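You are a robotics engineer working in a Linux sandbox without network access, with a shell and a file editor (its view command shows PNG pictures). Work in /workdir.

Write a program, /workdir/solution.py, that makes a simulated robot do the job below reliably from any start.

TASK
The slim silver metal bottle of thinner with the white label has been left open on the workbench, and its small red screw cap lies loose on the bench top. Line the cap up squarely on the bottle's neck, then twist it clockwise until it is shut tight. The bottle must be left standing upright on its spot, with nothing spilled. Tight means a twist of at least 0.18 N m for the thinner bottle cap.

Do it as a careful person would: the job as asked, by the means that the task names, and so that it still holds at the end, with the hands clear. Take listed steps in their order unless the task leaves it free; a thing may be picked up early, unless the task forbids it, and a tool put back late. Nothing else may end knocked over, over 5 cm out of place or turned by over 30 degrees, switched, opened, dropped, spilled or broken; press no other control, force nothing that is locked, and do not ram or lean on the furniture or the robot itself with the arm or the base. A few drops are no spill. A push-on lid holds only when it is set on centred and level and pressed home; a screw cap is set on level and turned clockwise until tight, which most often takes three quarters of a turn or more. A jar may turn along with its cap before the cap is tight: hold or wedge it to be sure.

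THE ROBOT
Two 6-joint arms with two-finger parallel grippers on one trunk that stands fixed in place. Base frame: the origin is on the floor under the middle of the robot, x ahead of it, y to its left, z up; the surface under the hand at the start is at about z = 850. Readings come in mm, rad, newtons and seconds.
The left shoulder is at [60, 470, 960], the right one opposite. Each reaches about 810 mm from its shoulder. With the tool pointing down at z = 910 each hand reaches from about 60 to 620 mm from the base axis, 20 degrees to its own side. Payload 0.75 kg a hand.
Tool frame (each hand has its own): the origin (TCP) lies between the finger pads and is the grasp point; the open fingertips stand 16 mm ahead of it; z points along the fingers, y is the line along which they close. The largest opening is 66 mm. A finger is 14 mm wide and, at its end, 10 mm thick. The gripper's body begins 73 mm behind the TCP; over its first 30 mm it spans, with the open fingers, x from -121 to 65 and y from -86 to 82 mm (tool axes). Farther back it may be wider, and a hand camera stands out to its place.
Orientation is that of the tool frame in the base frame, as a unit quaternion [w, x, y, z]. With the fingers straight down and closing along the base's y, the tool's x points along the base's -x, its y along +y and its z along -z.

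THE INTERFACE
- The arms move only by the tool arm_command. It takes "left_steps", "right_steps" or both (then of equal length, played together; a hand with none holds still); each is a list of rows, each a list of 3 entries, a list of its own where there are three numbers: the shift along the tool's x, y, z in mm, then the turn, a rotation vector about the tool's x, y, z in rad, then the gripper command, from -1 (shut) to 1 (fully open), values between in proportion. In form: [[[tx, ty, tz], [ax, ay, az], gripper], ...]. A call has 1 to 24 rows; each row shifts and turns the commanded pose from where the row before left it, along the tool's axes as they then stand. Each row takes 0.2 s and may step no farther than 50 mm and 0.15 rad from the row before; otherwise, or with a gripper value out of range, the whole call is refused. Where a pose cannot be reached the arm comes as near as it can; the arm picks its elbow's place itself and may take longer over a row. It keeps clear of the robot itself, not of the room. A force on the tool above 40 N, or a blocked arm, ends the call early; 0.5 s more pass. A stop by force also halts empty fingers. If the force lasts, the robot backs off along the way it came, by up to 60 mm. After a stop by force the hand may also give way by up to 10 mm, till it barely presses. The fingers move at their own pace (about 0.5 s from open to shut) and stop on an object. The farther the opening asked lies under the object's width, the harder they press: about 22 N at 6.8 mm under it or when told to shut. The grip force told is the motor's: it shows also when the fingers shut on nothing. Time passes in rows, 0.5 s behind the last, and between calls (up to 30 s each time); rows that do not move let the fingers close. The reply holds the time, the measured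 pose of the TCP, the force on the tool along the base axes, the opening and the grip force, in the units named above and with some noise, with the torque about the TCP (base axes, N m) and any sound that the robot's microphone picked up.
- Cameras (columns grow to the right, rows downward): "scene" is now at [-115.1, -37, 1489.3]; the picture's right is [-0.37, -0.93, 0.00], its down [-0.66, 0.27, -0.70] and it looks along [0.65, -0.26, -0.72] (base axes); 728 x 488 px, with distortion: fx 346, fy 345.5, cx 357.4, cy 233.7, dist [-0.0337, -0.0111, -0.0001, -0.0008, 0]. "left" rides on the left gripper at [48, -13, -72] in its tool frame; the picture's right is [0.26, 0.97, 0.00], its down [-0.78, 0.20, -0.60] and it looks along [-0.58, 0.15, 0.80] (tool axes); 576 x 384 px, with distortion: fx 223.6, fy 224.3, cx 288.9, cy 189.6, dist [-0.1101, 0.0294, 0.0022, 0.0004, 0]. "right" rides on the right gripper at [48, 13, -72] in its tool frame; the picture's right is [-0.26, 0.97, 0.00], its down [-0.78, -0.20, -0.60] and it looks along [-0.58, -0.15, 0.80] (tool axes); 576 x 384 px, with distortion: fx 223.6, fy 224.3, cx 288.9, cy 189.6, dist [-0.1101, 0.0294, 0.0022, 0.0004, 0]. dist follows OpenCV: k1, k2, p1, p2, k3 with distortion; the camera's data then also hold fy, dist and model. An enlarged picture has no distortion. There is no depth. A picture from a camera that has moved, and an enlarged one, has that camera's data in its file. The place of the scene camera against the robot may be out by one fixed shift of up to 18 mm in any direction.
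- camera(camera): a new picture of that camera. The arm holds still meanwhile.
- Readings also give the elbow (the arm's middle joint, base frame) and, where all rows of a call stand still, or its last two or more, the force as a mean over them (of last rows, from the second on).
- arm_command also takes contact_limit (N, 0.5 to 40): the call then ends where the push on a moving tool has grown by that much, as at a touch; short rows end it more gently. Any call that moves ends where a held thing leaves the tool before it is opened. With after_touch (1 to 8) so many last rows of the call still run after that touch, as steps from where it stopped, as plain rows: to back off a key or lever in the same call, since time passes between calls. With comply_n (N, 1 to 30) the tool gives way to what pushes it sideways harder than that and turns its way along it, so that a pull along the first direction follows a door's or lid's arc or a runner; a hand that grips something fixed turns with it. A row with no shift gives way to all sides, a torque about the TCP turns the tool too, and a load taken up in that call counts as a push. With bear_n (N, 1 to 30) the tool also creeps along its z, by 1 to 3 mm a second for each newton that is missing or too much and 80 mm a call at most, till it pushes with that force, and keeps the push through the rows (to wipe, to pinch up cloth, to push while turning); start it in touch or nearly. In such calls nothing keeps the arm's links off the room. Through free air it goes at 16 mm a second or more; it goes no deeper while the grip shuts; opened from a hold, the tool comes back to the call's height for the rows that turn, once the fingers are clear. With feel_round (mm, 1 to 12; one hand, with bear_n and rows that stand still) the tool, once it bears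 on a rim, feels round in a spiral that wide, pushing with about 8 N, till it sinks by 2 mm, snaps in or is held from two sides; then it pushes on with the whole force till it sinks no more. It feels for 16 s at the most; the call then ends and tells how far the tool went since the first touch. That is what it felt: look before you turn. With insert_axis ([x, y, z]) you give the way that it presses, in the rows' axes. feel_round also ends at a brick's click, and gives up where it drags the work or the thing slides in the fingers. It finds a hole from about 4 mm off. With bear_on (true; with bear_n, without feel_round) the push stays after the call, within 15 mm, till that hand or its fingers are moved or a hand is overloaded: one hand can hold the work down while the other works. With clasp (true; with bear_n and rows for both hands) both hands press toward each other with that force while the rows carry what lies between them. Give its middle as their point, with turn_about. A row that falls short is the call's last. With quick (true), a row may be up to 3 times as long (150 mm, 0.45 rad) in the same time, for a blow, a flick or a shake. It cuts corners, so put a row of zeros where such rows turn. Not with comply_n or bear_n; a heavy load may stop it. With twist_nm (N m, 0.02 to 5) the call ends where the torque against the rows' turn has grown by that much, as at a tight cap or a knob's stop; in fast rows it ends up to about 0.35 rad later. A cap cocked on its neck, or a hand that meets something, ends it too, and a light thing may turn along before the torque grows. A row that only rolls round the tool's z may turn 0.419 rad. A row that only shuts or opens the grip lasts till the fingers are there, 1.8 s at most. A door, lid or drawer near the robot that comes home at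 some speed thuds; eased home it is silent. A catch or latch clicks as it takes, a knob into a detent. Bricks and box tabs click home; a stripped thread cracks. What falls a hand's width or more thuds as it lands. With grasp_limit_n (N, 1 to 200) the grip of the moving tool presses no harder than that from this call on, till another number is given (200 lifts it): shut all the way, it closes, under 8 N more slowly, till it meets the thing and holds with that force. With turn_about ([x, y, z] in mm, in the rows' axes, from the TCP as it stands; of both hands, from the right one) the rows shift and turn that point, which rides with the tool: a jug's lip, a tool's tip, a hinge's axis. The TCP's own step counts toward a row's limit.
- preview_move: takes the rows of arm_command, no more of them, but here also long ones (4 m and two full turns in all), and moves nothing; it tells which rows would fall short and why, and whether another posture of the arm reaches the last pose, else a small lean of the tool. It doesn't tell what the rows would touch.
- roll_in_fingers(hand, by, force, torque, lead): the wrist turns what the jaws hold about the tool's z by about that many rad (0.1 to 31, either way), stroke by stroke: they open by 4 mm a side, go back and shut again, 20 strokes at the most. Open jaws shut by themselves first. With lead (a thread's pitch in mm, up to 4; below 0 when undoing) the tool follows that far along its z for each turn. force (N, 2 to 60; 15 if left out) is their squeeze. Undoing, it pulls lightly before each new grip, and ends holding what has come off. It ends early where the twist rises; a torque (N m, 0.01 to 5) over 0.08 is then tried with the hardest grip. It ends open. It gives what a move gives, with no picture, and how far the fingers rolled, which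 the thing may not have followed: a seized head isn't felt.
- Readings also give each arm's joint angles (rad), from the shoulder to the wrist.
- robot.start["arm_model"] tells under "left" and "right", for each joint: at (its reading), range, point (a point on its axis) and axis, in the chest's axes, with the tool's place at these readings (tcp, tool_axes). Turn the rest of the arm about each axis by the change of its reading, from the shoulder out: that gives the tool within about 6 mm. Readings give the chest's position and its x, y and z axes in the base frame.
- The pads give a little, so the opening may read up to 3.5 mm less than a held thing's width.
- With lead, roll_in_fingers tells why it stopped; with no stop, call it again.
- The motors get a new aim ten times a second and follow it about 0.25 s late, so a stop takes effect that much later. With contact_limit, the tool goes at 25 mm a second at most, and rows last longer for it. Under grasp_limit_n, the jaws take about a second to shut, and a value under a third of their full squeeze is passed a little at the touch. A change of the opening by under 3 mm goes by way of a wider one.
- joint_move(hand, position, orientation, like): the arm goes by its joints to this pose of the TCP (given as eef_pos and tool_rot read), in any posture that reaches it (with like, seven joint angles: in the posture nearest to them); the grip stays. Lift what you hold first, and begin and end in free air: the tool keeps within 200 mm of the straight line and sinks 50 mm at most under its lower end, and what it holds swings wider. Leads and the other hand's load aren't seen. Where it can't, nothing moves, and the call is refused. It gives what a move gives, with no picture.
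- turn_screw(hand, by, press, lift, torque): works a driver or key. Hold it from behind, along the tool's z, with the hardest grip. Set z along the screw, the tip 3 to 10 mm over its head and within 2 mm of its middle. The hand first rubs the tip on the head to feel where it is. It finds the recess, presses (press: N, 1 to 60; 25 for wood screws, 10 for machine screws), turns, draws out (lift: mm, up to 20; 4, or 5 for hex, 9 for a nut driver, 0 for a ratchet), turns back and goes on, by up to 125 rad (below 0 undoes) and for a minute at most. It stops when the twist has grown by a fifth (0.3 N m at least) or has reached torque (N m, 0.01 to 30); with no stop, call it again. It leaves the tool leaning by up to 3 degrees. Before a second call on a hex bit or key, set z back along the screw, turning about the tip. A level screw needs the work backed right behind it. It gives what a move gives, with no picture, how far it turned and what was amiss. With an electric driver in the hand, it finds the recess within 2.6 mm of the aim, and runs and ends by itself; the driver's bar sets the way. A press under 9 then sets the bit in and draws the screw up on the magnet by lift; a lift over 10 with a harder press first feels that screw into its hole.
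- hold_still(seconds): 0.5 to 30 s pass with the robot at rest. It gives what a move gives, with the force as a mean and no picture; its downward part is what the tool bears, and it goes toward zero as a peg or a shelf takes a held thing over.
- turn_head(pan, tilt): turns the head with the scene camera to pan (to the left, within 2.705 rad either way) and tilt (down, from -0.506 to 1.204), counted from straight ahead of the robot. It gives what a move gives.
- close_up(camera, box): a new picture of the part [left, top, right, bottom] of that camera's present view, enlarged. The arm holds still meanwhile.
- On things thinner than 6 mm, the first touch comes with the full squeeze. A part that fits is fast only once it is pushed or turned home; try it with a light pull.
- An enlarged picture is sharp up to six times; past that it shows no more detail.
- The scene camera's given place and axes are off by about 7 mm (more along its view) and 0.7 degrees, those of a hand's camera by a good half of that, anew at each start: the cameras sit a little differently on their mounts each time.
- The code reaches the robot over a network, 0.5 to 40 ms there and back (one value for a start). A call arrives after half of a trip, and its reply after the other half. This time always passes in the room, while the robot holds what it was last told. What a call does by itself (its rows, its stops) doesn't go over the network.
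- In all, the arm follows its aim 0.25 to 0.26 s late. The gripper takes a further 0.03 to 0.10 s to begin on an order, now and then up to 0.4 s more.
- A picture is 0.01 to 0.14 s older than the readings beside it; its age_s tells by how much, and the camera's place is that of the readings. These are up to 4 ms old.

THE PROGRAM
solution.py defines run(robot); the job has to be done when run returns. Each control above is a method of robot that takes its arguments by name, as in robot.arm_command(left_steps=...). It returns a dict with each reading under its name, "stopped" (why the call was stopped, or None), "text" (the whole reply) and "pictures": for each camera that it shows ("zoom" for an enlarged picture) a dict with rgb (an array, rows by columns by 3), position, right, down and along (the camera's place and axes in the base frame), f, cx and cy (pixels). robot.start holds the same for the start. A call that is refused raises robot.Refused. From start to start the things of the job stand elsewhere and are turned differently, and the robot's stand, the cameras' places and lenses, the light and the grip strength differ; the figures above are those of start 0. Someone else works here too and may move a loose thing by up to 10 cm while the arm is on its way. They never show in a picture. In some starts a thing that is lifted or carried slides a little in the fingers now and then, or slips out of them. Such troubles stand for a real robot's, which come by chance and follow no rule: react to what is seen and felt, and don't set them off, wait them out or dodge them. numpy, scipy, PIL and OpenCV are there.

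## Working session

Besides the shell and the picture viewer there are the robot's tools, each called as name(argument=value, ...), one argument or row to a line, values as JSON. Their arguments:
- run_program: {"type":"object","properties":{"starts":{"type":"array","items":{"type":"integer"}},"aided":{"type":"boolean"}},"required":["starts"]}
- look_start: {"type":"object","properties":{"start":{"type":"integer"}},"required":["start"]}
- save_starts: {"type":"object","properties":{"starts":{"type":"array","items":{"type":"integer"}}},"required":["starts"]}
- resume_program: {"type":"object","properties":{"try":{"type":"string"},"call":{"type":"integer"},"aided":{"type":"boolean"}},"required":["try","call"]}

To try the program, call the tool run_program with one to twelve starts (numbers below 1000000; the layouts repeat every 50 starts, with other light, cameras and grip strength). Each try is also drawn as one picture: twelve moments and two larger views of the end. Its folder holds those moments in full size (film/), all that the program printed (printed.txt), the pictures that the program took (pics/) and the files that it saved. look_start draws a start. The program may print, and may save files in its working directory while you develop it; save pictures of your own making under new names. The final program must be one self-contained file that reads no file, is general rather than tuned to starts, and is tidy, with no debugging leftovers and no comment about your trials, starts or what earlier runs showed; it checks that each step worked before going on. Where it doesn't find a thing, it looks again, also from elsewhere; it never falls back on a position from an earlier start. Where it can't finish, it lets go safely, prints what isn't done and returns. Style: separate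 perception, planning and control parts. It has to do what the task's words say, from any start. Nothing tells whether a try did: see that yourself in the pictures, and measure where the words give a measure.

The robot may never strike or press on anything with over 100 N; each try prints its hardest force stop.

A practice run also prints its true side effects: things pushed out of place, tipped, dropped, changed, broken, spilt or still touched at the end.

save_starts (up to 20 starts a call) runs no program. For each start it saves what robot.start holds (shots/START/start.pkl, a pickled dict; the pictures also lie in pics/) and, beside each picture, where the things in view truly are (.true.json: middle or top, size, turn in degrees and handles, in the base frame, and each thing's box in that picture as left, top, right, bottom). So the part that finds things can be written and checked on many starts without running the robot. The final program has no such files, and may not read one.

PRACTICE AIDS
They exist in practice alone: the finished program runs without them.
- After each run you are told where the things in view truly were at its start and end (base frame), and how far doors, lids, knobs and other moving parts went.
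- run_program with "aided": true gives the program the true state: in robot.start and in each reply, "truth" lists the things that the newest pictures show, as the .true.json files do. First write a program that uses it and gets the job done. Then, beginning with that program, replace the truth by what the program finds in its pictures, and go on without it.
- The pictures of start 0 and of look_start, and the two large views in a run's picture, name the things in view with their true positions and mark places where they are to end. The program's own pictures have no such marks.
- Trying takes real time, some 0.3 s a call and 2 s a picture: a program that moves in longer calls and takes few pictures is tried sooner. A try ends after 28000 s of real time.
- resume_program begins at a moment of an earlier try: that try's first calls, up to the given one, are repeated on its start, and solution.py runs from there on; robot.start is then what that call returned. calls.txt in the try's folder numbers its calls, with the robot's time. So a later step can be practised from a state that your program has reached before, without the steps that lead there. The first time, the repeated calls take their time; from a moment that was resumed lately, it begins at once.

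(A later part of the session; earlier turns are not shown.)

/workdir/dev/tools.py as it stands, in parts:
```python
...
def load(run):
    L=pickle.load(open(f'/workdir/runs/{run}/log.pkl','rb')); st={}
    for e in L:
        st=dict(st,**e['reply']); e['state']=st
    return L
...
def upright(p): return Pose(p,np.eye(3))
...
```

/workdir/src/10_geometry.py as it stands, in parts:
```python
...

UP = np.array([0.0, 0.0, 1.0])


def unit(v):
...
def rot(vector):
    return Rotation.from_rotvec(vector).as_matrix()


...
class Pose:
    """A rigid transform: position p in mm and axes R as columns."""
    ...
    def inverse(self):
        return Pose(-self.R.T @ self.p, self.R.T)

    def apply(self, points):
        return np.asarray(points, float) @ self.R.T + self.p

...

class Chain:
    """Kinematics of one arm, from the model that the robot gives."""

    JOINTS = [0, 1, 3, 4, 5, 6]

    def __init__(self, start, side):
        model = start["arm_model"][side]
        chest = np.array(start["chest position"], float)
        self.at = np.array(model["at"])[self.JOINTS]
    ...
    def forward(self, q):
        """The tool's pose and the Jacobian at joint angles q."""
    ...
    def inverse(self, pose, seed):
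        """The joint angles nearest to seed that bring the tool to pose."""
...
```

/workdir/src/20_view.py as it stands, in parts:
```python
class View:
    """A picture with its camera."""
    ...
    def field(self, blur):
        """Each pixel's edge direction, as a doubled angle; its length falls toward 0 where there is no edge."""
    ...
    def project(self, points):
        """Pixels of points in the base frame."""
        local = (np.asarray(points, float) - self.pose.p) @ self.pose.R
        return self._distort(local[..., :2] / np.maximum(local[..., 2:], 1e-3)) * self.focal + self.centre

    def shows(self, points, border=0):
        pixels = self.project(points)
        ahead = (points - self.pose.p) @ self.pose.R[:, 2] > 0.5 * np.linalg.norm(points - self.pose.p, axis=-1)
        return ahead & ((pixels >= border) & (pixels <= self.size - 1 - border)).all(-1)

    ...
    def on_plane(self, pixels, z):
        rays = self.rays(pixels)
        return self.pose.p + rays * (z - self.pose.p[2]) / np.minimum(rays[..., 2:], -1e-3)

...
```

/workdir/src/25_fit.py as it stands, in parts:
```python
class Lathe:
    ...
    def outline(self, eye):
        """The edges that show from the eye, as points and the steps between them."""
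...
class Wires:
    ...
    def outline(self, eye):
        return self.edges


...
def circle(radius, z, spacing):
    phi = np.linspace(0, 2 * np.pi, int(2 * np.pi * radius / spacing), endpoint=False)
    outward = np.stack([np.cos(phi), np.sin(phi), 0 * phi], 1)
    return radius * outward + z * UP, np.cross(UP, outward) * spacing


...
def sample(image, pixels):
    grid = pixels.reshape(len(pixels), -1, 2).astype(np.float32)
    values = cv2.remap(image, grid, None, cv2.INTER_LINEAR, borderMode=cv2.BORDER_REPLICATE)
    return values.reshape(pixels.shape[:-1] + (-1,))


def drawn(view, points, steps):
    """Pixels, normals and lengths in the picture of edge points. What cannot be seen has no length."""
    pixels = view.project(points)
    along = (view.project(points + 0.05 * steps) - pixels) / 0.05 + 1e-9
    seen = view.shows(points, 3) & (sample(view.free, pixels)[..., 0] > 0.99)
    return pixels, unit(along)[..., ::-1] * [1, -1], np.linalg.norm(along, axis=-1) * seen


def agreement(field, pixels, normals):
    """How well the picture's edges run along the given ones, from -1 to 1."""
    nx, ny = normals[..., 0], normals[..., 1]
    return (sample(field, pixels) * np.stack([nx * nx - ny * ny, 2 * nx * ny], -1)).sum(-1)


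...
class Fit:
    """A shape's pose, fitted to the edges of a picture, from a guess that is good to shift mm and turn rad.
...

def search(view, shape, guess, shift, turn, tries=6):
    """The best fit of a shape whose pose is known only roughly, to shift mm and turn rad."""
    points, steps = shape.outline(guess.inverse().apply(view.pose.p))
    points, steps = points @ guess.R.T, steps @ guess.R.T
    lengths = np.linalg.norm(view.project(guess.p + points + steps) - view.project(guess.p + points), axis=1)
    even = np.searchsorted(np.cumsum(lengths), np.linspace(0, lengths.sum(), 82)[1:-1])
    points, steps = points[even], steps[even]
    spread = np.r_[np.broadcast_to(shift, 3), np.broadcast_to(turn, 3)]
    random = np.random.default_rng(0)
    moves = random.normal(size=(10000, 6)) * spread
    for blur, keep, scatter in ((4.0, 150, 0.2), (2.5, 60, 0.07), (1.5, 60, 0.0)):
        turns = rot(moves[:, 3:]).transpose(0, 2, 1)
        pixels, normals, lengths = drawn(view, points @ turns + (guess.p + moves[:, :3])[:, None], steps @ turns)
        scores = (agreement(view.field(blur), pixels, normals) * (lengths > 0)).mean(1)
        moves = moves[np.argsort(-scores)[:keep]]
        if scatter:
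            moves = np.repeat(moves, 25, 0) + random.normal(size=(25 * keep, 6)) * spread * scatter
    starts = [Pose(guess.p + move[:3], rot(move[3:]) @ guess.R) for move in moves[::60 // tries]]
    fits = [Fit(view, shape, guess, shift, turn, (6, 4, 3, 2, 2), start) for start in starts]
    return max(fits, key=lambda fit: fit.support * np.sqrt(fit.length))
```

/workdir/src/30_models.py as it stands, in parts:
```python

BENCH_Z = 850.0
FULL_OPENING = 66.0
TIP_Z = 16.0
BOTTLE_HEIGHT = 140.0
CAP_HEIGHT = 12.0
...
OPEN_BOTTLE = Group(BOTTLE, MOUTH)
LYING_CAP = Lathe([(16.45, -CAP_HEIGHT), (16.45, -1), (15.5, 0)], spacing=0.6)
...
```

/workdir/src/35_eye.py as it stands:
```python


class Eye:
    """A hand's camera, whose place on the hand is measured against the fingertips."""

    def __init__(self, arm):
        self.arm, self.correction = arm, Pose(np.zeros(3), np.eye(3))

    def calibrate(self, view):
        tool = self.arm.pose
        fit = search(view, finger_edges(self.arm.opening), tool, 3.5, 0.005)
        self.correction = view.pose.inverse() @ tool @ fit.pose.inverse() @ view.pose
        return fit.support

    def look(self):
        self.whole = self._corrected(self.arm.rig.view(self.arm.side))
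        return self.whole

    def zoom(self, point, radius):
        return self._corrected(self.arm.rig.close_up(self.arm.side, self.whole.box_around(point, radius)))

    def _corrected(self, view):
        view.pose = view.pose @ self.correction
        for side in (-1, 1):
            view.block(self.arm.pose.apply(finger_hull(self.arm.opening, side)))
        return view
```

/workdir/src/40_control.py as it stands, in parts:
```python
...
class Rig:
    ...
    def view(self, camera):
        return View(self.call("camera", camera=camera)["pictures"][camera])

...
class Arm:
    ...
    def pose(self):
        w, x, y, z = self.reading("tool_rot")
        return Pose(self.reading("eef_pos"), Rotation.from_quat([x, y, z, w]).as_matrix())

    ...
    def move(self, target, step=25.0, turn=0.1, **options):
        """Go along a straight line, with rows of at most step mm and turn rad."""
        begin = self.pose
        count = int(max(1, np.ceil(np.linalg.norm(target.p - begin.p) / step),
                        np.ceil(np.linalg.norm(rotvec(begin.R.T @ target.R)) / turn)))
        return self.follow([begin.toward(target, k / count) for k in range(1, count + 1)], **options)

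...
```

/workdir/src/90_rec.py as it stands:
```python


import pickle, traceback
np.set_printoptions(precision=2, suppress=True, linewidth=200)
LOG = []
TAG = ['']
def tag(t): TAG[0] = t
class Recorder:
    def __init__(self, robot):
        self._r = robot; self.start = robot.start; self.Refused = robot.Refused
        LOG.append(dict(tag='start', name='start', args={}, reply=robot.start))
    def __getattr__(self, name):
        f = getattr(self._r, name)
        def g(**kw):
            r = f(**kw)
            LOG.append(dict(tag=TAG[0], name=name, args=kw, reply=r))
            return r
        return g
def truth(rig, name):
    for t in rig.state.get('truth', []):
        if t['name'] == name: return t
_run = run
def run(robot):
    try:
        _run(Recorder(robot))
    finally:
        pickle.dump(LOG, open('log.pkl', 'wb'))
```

View /workdir/view/a.jpg

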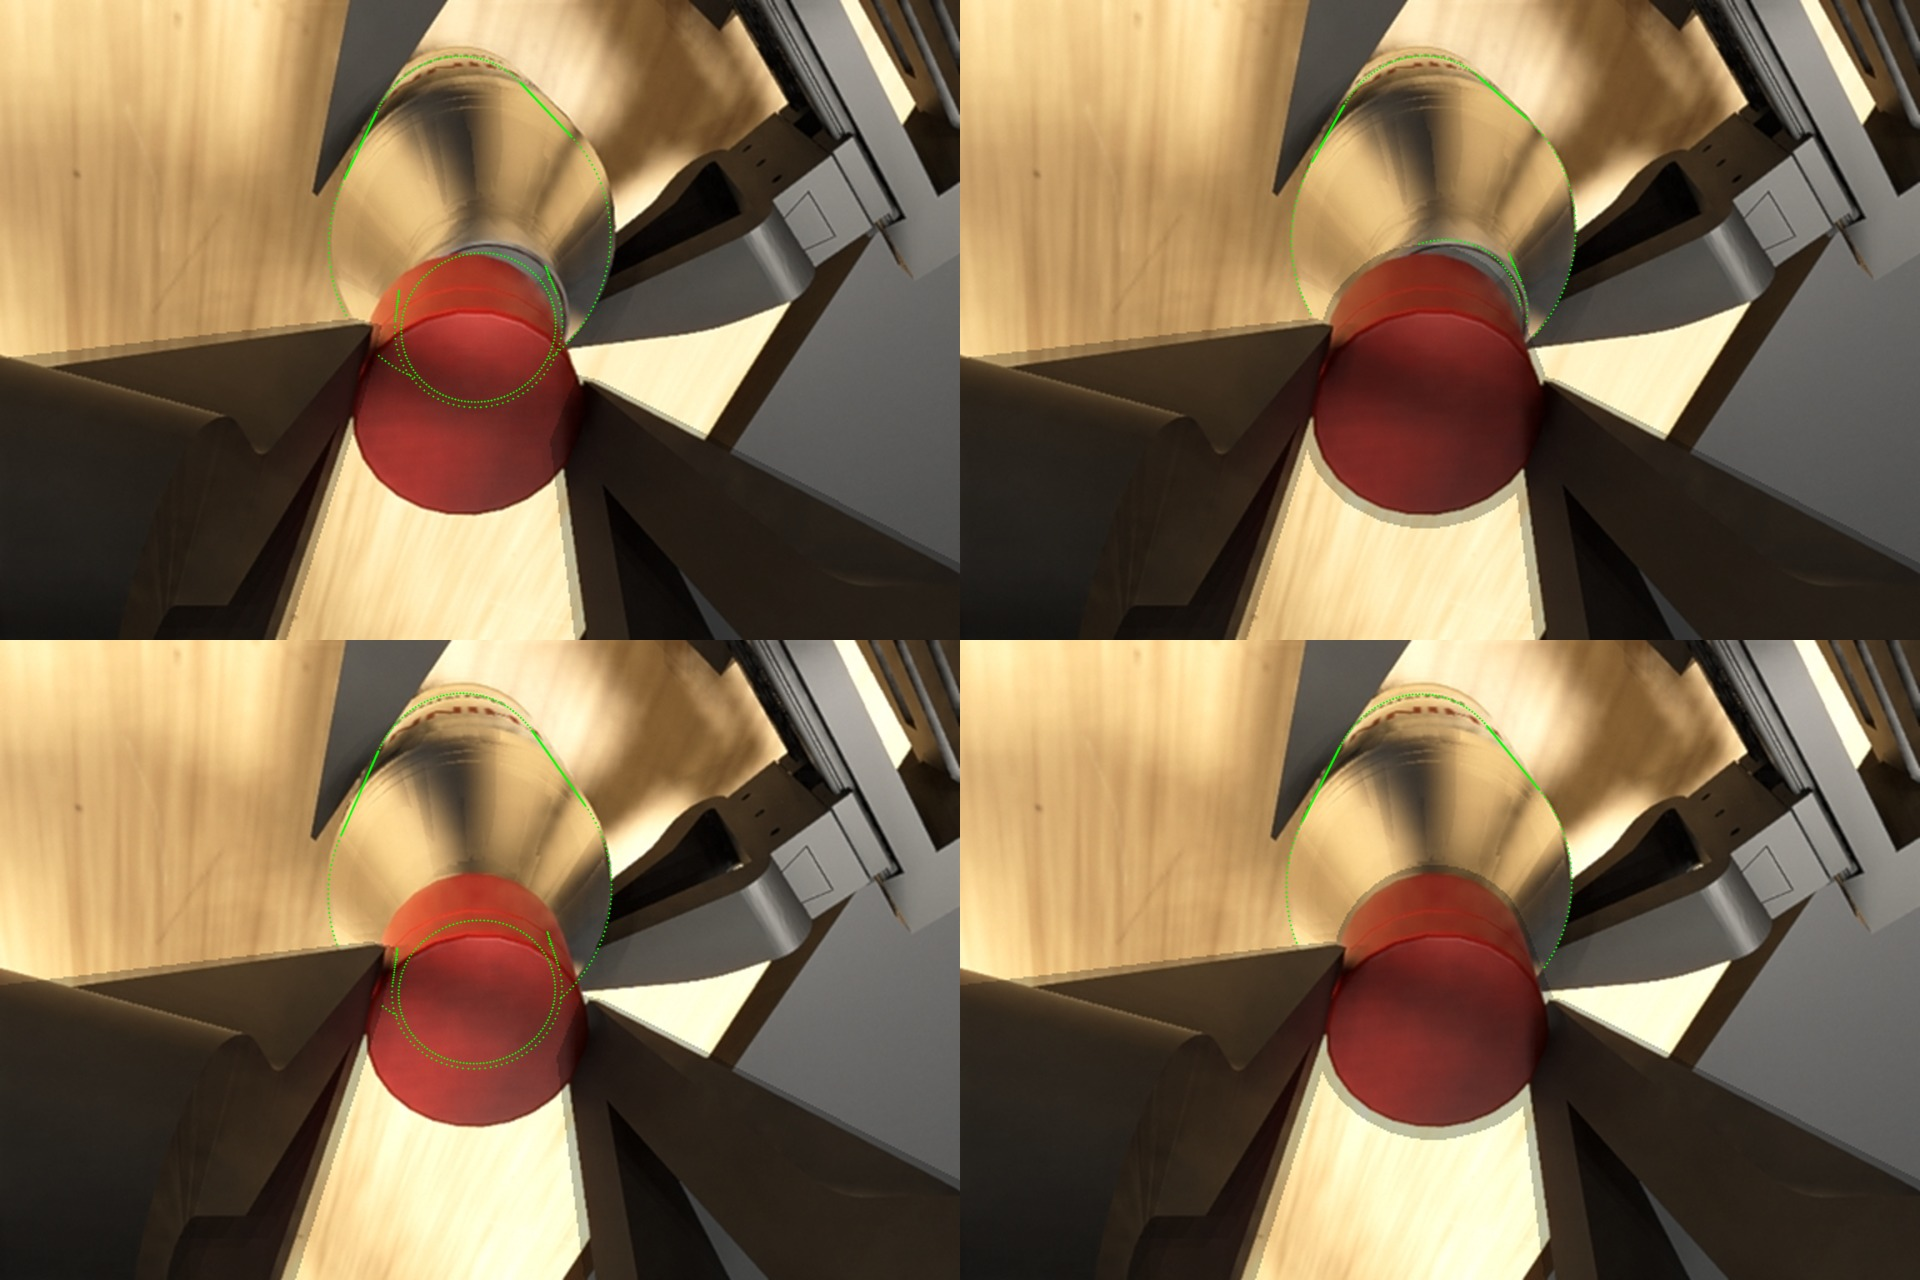

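```bash
cd /workdir; python3 - <<'E'
s=open('src/10_geometry.py').read()
s=s.replace('''class Chain:''','''def upright(point):
    return Pose(point, np.eye(3))


def flat_distance(a, b):
    return float(np.hypot(*(np.asarray(a)[:2] - np.asarray(b)[:2])))


class Chain:''')
s=s.replace('''UP = np.array([0.0, 0.0, 1.0])
''','''UP = np.array([0.0, 0.0, 1.0])
DOWNWARD = np.diag([-1.0, 1.0, -1.0])
''')
s+='''
    def heading(self, point):
        """The direction from the shoulder to a point, as an angle about the vertical."""
        return float(np.arctan2(point[1] - self.shoulder[1], point[0] - self.shoulder[0]))

    def posture(self, pose, roll=0.0):
        """Joint angles for a pose, elbow up and forearm not rolled. None if it is out of easy reach."""
        q = self.inverse(pose, [-self.heading(pose.p), 0.2, 1.8, 0.0, -0.8 - 2.0 * pose.R[2, 2], roll])
        inside = ((q > self.limits[:, 0] + 0.12) & (q < self.limits[:, 1] - 0.12)).all() and q[2] > 0.45
        return q if inside and np.linalg.norm(self.forward(q)[0].p - pose.p) < 1.0 else None
'''
open('src/10_geometry.py','w').write(s)
E
rm src/35_eye.py
cat > src/33_find.py <<'E'


def in_work_area(points):
    return ((points[..., :2] > WORK_AREA[0]) & (points[..., :2] < WORK_AREA[1])).all(-1)


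def redness(view):
    """How much redder than most of the picture each pixel is."""
    red, green, blue = cv2.GaussianBlur(view.rgb.astype(np.float32), (0, 0), 0.8).transpose(2, 0, 1)
    share = (red - np.maximum(green, blue)) / (red + green + 30)
    return share - np.median(share)


def find_cap(view):
    """The pose of the cap that lies on the bench, or None."""
    red = redness(view)
    count, _, stats, middles = cv2.connectedComponentsWithStats(((red > 0.12) * view.free).astype(np.uint8))
    fits = []
    for area, middle in zip(stats[1:, cv2.CC_STAT_AREA], middles[1:]):
        top = view.on_plane(middle, BENCH_Z + 0.75 * CAP_HEIGHT) + 0.25 * CAP_HEIGHT * UP
        radius = view.focal[0] * LYING_CAP.radius / ((top - view.pose.p) @ view.pose.R[:, 2])
        if in_work_area(top) and 0.25 < area / (np.pi * radius ** 2) < 2.5:
            fit = search(view, LYING_CAP, upright(top), 4.0, 0.01, samples=3000)
            face = view.project(fit.pose.apply(np.vstack([circle(r, 0, 2.0)[0] for r in (5, 11)])))
            if fit.support > 0.55 and np.mean(sample(red, face) > 0.1) > 0.6:
                fits.append(fit)
    return max(fits, key=lambda fit: fit.support).pose if fits else None


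def find_bottle(view):
    """The pose of the bottle that stands on the bench, or None."""
    cell, peaks = 60.0, []
    offsets = np.stack(np.meshgrid(np.arange(0, cell, 3.0), np.arange(0, cell, 3.0), [0.0]), -1).reshape(-1, 3)
    for x in np.arange(*WORK_AREA[:, 0], cell):
        for y in np.arange(*WORK_AREA[:, 1], cell):
            places = offsets + [x, y, BENCH_Z + BOTTLE_HEIGHT]
            if view.shows(places).any():
                points, steps = even_outline(view, OPEN_BOTTLE, upright(places.mean(0)))
                pixels, normals, lengths = drawn(view, places[:, None] + points, steps)
                scores = (agreement(view.field(2.0), pixels, normals) * (lengths > 0)).mean(1)
                peaks.append((scores.max(), places[scores.argmax()]))
    peaks.sort(key=lambda peak: -peak[0])
    fits = [search(view, OPEN_BOTTLE, upright(place), 4.0, 0.015, samples=3000) for _, place in peaks[:3]]
    fits = [fit for fit in fits if fit.support > 0.4]
    return max(fits, key=lambda fit: fit.support * np.sqrt(fit.length)).pose if fits else None
E
python3 - <<'E'
s=open('/workdir/src/25_fit.py').read()
a=s.index('def search(')
s=s[:a]+'''def even_outline(view, shape, pose, count=80):
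    """Outline points that lie evenly in the picture, as seen from the shape's origin along the base axes."""
    points, steps = (part @ pose.R.T for part in shape.outline(pose.inverse().apply(view.pose.p)))
    lengths = np.linalg.norm(view.project(pose.p + points + steps) - view.project(pose.p + points), axis=1)
    even = np.searchsorted(np.cumsum(lengths), np.linspace(0, lengths.sum(), count + 2)[1:-1])
    return points[even], steps[even]


def search(view, shape, guess, shift, turn, samples=10000):
    """The best fit of a shape whose pose is known only roughly, to shift mm and turn rad."""
    points, steps = even_outline(view, shape, guess)
    spread = np.r_[np.broadcast_to(shift, 3), np.broadcast_to(turn, 3)]
    random = np.random.default_rng(0)
    moves = random.normal(size=(samples, 6)) * spread
    for blur, keep, scatter in ((4.0, samples // 70, 0.2), (2.5, 40, 0.07), (1.5, 50, 0.0)):
        turns = rot(moves[:, 3:]).transpose(0, 2, 1)
        pixels, normals, lengths = drawn(view, points @ turns + (guess.p + moves[:, :3])[:, None], steps @ turns)
        scores = (agreement(view.field(blur), pixels, normals) * (lengths > 0)).mean(1)
        moves = moves[np.argsort(-scores)[:keep]]
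        if scatter:
            moves = np.repeat(moves, 25, 0) + random.normal(size=(25 * keep, 6)) * spread * scatter
    starts = [Pose(guess.p + move[:3], rot(move[3:]) @ guess.R) for move in moves[::10]]
    fits = [Fit(view, shape, guess, shift, turn, (6, 4, 3, 2, 2), start) for start in starts]
    return max(fits, key=lambda fit: fit.support * np.sqrt(fit.length))
'''
open('/workdir/src/25_fit.py','w').write(s)
s=open('/workdir/src/30_models.py').read()
s=s.replace("BENCH_Z = 850.0\n","BENCH_Z = 850.0\nWORK_AREA = np.array([[170.0, -330.0], [650.0, 330.0]])\n")
open('/workdir/src/30_models.py','w').write(s)
E
cat > /tmp/b.py <<'E'
exec(open('dev/tools.py').read())
import time
for s in range(int(sys.argv[1]),50,2):
    st=pickle.load(open(f'shots/{s}/start.pkl','rb')); v=View(st['pictures']['scene'])
    t={x['name']:x['centre'] for x in json.load(open(glob.glob(f'/workdir/shots/{s}/pics/*scene.true.json')[0]))['things']}
    t0=time.process_time(); b=find_bottle(v); t1=time.process_time(); c=find_cap(v)
    print(s,'bottle',b and np.round(b.p-t['thinner bottle']-UP*70),'cap',c and np.round(c.p-t['thinner bottle cap']-UP*6),'%.1f %.1f'%(t1-t0,time.process_time()-t1))
E
export OMP_NUM_THREADS=1 OPENBLAS_NUM_THREADS=1; python3 /tmp/b.py 0 > /tmp/o0 & python3 /tmp/b.py 1 > /tmp/o1; wait; sort -n /tmp/o0 /tmp/o1
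```

```text
0 bottle [ 9. -2.  4.] cap [15.  0.  1.] 6.0 1.7
1 bottle [13. -3.  0.] cap [13. -2.  1.] 5.9 1.8
2 bottle [ 12. -11.   1.] cap [ 11. -11.   1.] 6.0 2.3
3 bottle [ -5. -20.  -0.] cap [ -7. -20.   1.] 5.9 2.2
4 bottle [-0. -0. -2.] cap [ 5. -1.  0.] 6.1 1.3
5 bottle [ 7. -0. -2.] cap [ 7. -0.  1.] 6.0 0.7
6 bottle [11.  9.  0.] cap [12.  9.  1.] 5.9 1.1
7 bottle None cap [14. -6.  1.] 5.8 4.3
8 bottle [ 9.  8. -3.] cap [9. 8. 1.] 5.9 2.4
9 bottle [  9. -14.  -1.] cap [ 10. -17.   1.] 6.1 1.8
10 bottle [22. -8. -0.] cap [22. -8.  1.] 6.0 0.7
11 bottle [-2.  6.  1.] cap [1. 8. 1.] 6.2 2.4
12 bottle [-11.  -7.  -1.] cap [-10.  -5.   1.] 5.9 3.6
13 bottle [ 3. 12. -2.] cap [ 4. 14.  1.] 5.9 4.8
14 bottle [ -2. -14.  -5.] cap [ -6. -15.   1.] 6.1 2.9
15 bottle [-13.  -7.  -5.] cap [-16.  -6.   1.] 6.1 2.5
16 bottle [-11.  -4.  -1.] cap [-12.  -3.   1.] 6.0 0.6
17 bottle None cap [-17.   8.   1.] 6.1 4.6
18 bottle [14. -7. -1.] cap [17. -7.  1.] 6.0 1.1
19 bottle [-15. -11.  -5.] cap [-19. -12.   1.] 5.9 0.7
20 bottle [ 6.  9. -1.] cap [ 6. 10.  1.] 6.1 0.5
21 bottle [  9. -16.  -2.] cap [  8. -18.   1.] 5.9 1.2
22 bottle [11. -8.  0.] cap [10. -6.  1.] 5.8 0.5
23 bottle [26.  1.  0.] cap [25.  3.  1.] 6.1 2.4
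24 bottle [-15.  17.  -1.] cap [-11.  13.   1.] 6.2 0.5
25 bottle [-3.  6. -4.] cap [-7.  4.  1.] 5.7 5.4
26 bottle [ 7. 19. -2.] cap [ 9. 17.  0.] 6.3 1.0
27 bottle [-10.  12.  -0.] cap [-11.   8.   1.] 5.9 4.0
28 bottle [16. -4. -1.] cap [17. -2.  1.] 5.8 2.0
29 bottle [ 0.  8. -2.] cap [2. 8. 0.] 6.0 0.5
30 bottle [-2. -7. 10.] cap [ 9. -6.  1.] 6.0 1.2
31 bottle [-3. 14. -2.] cap [-2. 14.  1.] 6.0 1.5
32 bottle [10.  0. -2.] cap [11. -1.  1.] 6.2 1.8
33 bottle [-19. -12.  -1.] cap [-20. -13.   1.] 5.9 6.5
34 bottle [17. -8. -2.] cap [17. -8.  1.] 5.9 2.4
35 bottle [-4. -8. -2.] cap [-6. -7.  1.] 5.9 4.9
36 bottle [14. 17.  0.] cap None 6.0 3.3
37 bottle [-3. -8. -1.] cap [ -2. -10.   2.] 6.3 4.0
38 bottle [14. -4. -3.] cap [-0.  0.  1.] 5.9 4.1
39 bottle [-10.  17.  -3.] cap [-14.  16.   1.] 5.9 1.2
40 bottle [13. -5.  0.] cap [14. -5.  1.] 6.0 2.7
41 bottle [  1. -11.  -2.] cap [ -4. -11.   1.] 6.1 2.6
42 bottle [-5. -9. -0.] cap [-5. -9.  1.] 5.8 3.0
43 bottle [28.  2.  1.] cap [28.  7.  1.] 5.6 0.8
44 bottle [ 2. 18. -2.] cap [ 2. 20.  1.] 6.0 1.8
45 bottle [-17.   1.  -1.] cap [-14.   0.   1.] 5.9 3.5
46 bottle [-3. 15.  6.] cap [ 2. 17.  1.] 6.3 0.5
47 bottle [ 4.  3. -9.] cap None 6.4 1.5
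48 bottle [-18.   6.  -1.] cap [-17.   4.   0.] 6.1 0.5
49 bottle [ 2. 16.  1.] cap [ 3. 15.  1.] 5.9 1.5
```

```bash
cd /workdir; ls; ls src dev runs; cat build.sh; cat src/10_geometry.py src/20_view.py
```

```text
__pycache__
build.sh
dev
pics
runs
shots
solution.py
src
start0
view
dev:
an1.py
an2.py
an3.py
an4.py
base.py
common.py
exp1.py
exp2.py
exp3.py
exp4.py
exp5.py
exp6.py
exp7.py
neck.py
p.sh
tools.py

runs:
004_start0
005_start0
006_start0
007_start0
008_start0
008_start3
008_start7
009_start22
010_start0
011_start3
012_start3
013_start3
014_start3
015_start3

src:
10_geometry.py
20_view.py
25_fit.py
30_models.py
33_find.py
40_control.py
90_rec.py
#!/bin/bash
# usage: build.sh experiment.py  -> development build with recorder
cd /workdir; cat src/[1-4]*.py "$@" src/90_rec.py > solution.py; python3 -m py_compile solution.py
import cv2
import numpy as np
from scipy import ndimage, optimize
from scipy.spatial.transform import Rotation

UP = np.array([0.0, 0.0, 1.0])
DOWNWARD = np.diag([-1.0, 1.0, -1.0])


def unit(v):
    v = np.asarray(v, float)
    return v / np.linalg.norm(v, axis=-1, keepdims=True)


def rot(vector):
    return Rotation.from_rotvec(vector).as_matrix()


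def rotvec(matrix):
    return Rotation.from_matrix(matrix).as_rotvec()


def swing(a, b):
    """The smallest rotation that takes direction a to direction b."""
    axis = np.cross(unit(a), unit(b))
    return rot(axis / max(np.linalg.norm(axis), 1e-12) * angle(a, b))


def angle(a, b):
    return float(np.arctan2(np.linalg.norm(np.cross(a, b)), np.dot(a, b)))


class Pose:
    """A rigid transform: position p in mm and axes R as columns."""

    def __init__(self, p, R):
        self.p, self.R = np.array(p, float), np.array(R, float)

    def __matmul__(self, other):
        return Pose(self.p + self.R @ other.p, self.R @ other.R)

    def inverse(self):
        return Pose(-self.R.T @ self.p, self.R.T)

    def apply(self, points):
        return np.asarray(points, float) @ self.R.T + self.p

    def shifted(self, by):
        return Pose(self.p + by, self.R)

    def toward(self, other, part):
        return Pose(self.p + part * (other.p - self.p), self.R @ rot(part * rotvec(self.R.T @ other.R)))


def upright(point):
    return Pose(point, np.eye(3))


def flat_distance(a, b):
    return float(np.hypot(*(np.asarray(a)[:2] - np.asarray(b)[:2])))


class Chain:
    """Kinematics of one arm, from the model that the robot gives."""

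    JOINTS = [0, 1, 3, 4, 5, 6]

    def __init__(self, start, side):
        model = start["arm_model"][side]
        chest = np.array(start["chest position"], float)
        self.at = np.array(model["at"])[self.JOINTS]
        self.points = np.array(model["point"])[self.JOINTS] + chest
        self.axes = unit(np.array(model["axis"])[self.JOINTS])
        self.limits = np.array(model["range"])[self.JOINTS]
        self.tool = Pose(model["tcp"] + chest, rot(rotvec(np.array(model["tool_axes"]).T)))
        self.shoulder = self.points[1]

    def forward(self, q):
        """The tool's pose and the Jacobian at joint angles q."""
        frame, axes, points = Pose(np.zeros(3), np.eye(3)), [], []
        for axis, point, R in zip(self.axes, self.points, rot(self.axes * (q - self.at)[:, None])):
            axes.append(frame.R @ axis)
            points.append(frame.apply(point))
            frame = frame @ Pose(point - R @ point, R)
        tool = frame @ self.tool
        return tool, np.vstack([np.cross(axes, tool.p - np.array(points)).T, np.array(axes).T])

    def inverse(self, pose, seed):
        """The joint angles nearest to seed that bring the tool to pose."""
        q = np.array(seed, float)
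        weight = np.array([1, 1, 1, 200, 200, 200.0])
        for _ in range(60):
            tool, J = self.forward(q)
            error = weight * np.r_[pose.p - tool.p, rotvec(pose.R @ tool.R.T)]
            J = weight[:, None] * J
            step = np.linalg.solve(J.T @ J + 4.0 * np.eye(6), J.T @ error)
            q += step * min(1.0, 0.3 / max(np.abs(step).max(), 1e-9))
            if np.abs(step).max() < 1e-5:
                break
        return q

    def heading(self, point):
        """The direction from the shoulder to a point, as an angle about the vertical."""
        return float(np.arctan2(point[1] - self.shoulder[1], point[0] - self.shoulder[0]))

    def posture(self, pose, roll=0.0):
        """Joint angles for a pose, elbow up and forearm not rolled. None if it is out of easy reach."""
        q = self.inverse(pose, [-self.heading(pose.p), 0.2, 1.8, 0.0, -0.8 - 2.0 * pose.R[2, 2], roll])
        inside = ((q > self.limits[:, 0] + 0.12) & (q < self.limits[:, 1] - 0.12)).all() and q[2] > 0.45
        return q if inside and np.linalg.norm(self.forward(q)[0].p - pose.p) < 1.0 else None


class View:
    """A picture with its camera."""

    def __init__(self, picture):
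        self.rgb = np.asarray(picture["rgb"])
        axes = np.stack([picture["right"], picture["down"], picture["along"]], 1)
        self.pose = Pose(picture["position"], rot(rotvec(axes)))
        self.focal = np.array([picture["f"], picture.get("fy", picture["f"])], float)
        self.centre = np.array([picture["cx"], picture["cy"]], float)
        self.dist = np.array(picture.get("dist", np.zeros(5)), float)
        self.size = np.array(self.rgb.shape[1::-1])
        self.tones = np.log(self.rgb.astype(np.float32) + 40)
        self.free = np.ones(self.rgb.shape[:2], np.float32)
        self._fields = {}

    def field(self, blur):
        """Each pixel's edge direction, as a doubled angle; its length falls toward 0 where there is no edge."""
        if blur not in self._fields:
            smooth = cv2.GaussianBlur(self.tones, (0, 0), 1.0)
            gx, gy = (cv2.Sobel(smooth, cv2.CV_32F, *order) / 8 for order in ((1, 0), (0, 1)))
            xx, xy, yy = (gx * gx).sum(2), (gx * gy).sum(2), (gy * gy).sum(2)
            field = np.stack([xx - yy, 2 * xy], -1) / (xx + yy + 0.02 ** 2)[..., None]
            self._fields[blur] = cv2.GaussianBlur(field, (0, 0), blur)
        return self._fields[blur]

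    def _distort(self, xy):
        k1, k2, p1, p2, k3 = self.dist
        x, y = xy[..., 0], xy[..., 1]
        r2 = np.minimum(x * x + y * y, 4.0)
        gain = 1 + r2 * (k1 + r2 * (k2 + r2 * k3))
        return np.stack([x * gain + 2 * p1 * x * y + p2 * (r2 + 2 * x * x),
                         y * gain + p1 * (r2 + 2 * y * y) + 2 * p2 * x * y], -1)

    def project(self, points):
        """Pixels of points in the base frame."""
        local = (np.asarray(points, float) - self.pose.p) @ self.pose.R
        return self._distort(local[..., :2] / np.maximum(local[..., 2:], 1e-3)) * self.focal + self.centre

    def shows(self, points, border=0):
        pixels = self.project(points)
        ahead = (points - self.pose.p) @ self.pose.R[:, 2] > 0.5 * np.linalg.norm(points - self.pose.p, axis=-1)
        return ahead & ((pixels >= border) & (pixels <= self.size - 1 - border)).all(-1)

    def block(self, points):
        """Leave out the part of the picture that a convex body with these corners covers."""
        hull = cv2.convexHull(np.clip(self.project(points), -9000, 9000).round().astype(np.int32))
        cv2.fillConvexPoly(self.free, hull, 0.0)

    def rays(self, pixels):
        """Directions in the base frame of these pixels."""
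        seen = (np.asarray(pixels, float) - self.centre) / self.focal
        xy = seen.copy()
        for _ in range(20):
            xy += seen - self._distort(xy)
        return unit(np.concatenate([xy, np.ones_like(xy[..., :1])], -1) @ self.pose.R.T)

    def on_plane(self, pixels, z):
        rays = self.rays(pixels)
        return self.pose.p + rays * (z - self.pose.p[2]) / np.minimum(rays[..., 2:], -1e-3)

    def box_around(self, point, radius):
        """A box for a close-up that holds a ball about the point."""
        middle = self.project(point)
        ball = point + radius * np.vstack([self.pose.R.T[:2], -self.pose.R.T[:2]])
        reach = np.abs(self.project(ball) - middle).max(0)
        aspect = self.size / self.size[1]
        half = np.clip((reach / aspect).max(), self.size[1] / 12, self.size[1] / 2) * aspect
        middle = np.clip(middle, half, self.size - half)
        return [int(round(v)) for v in (*(middle - half), *(middle + half))]
```

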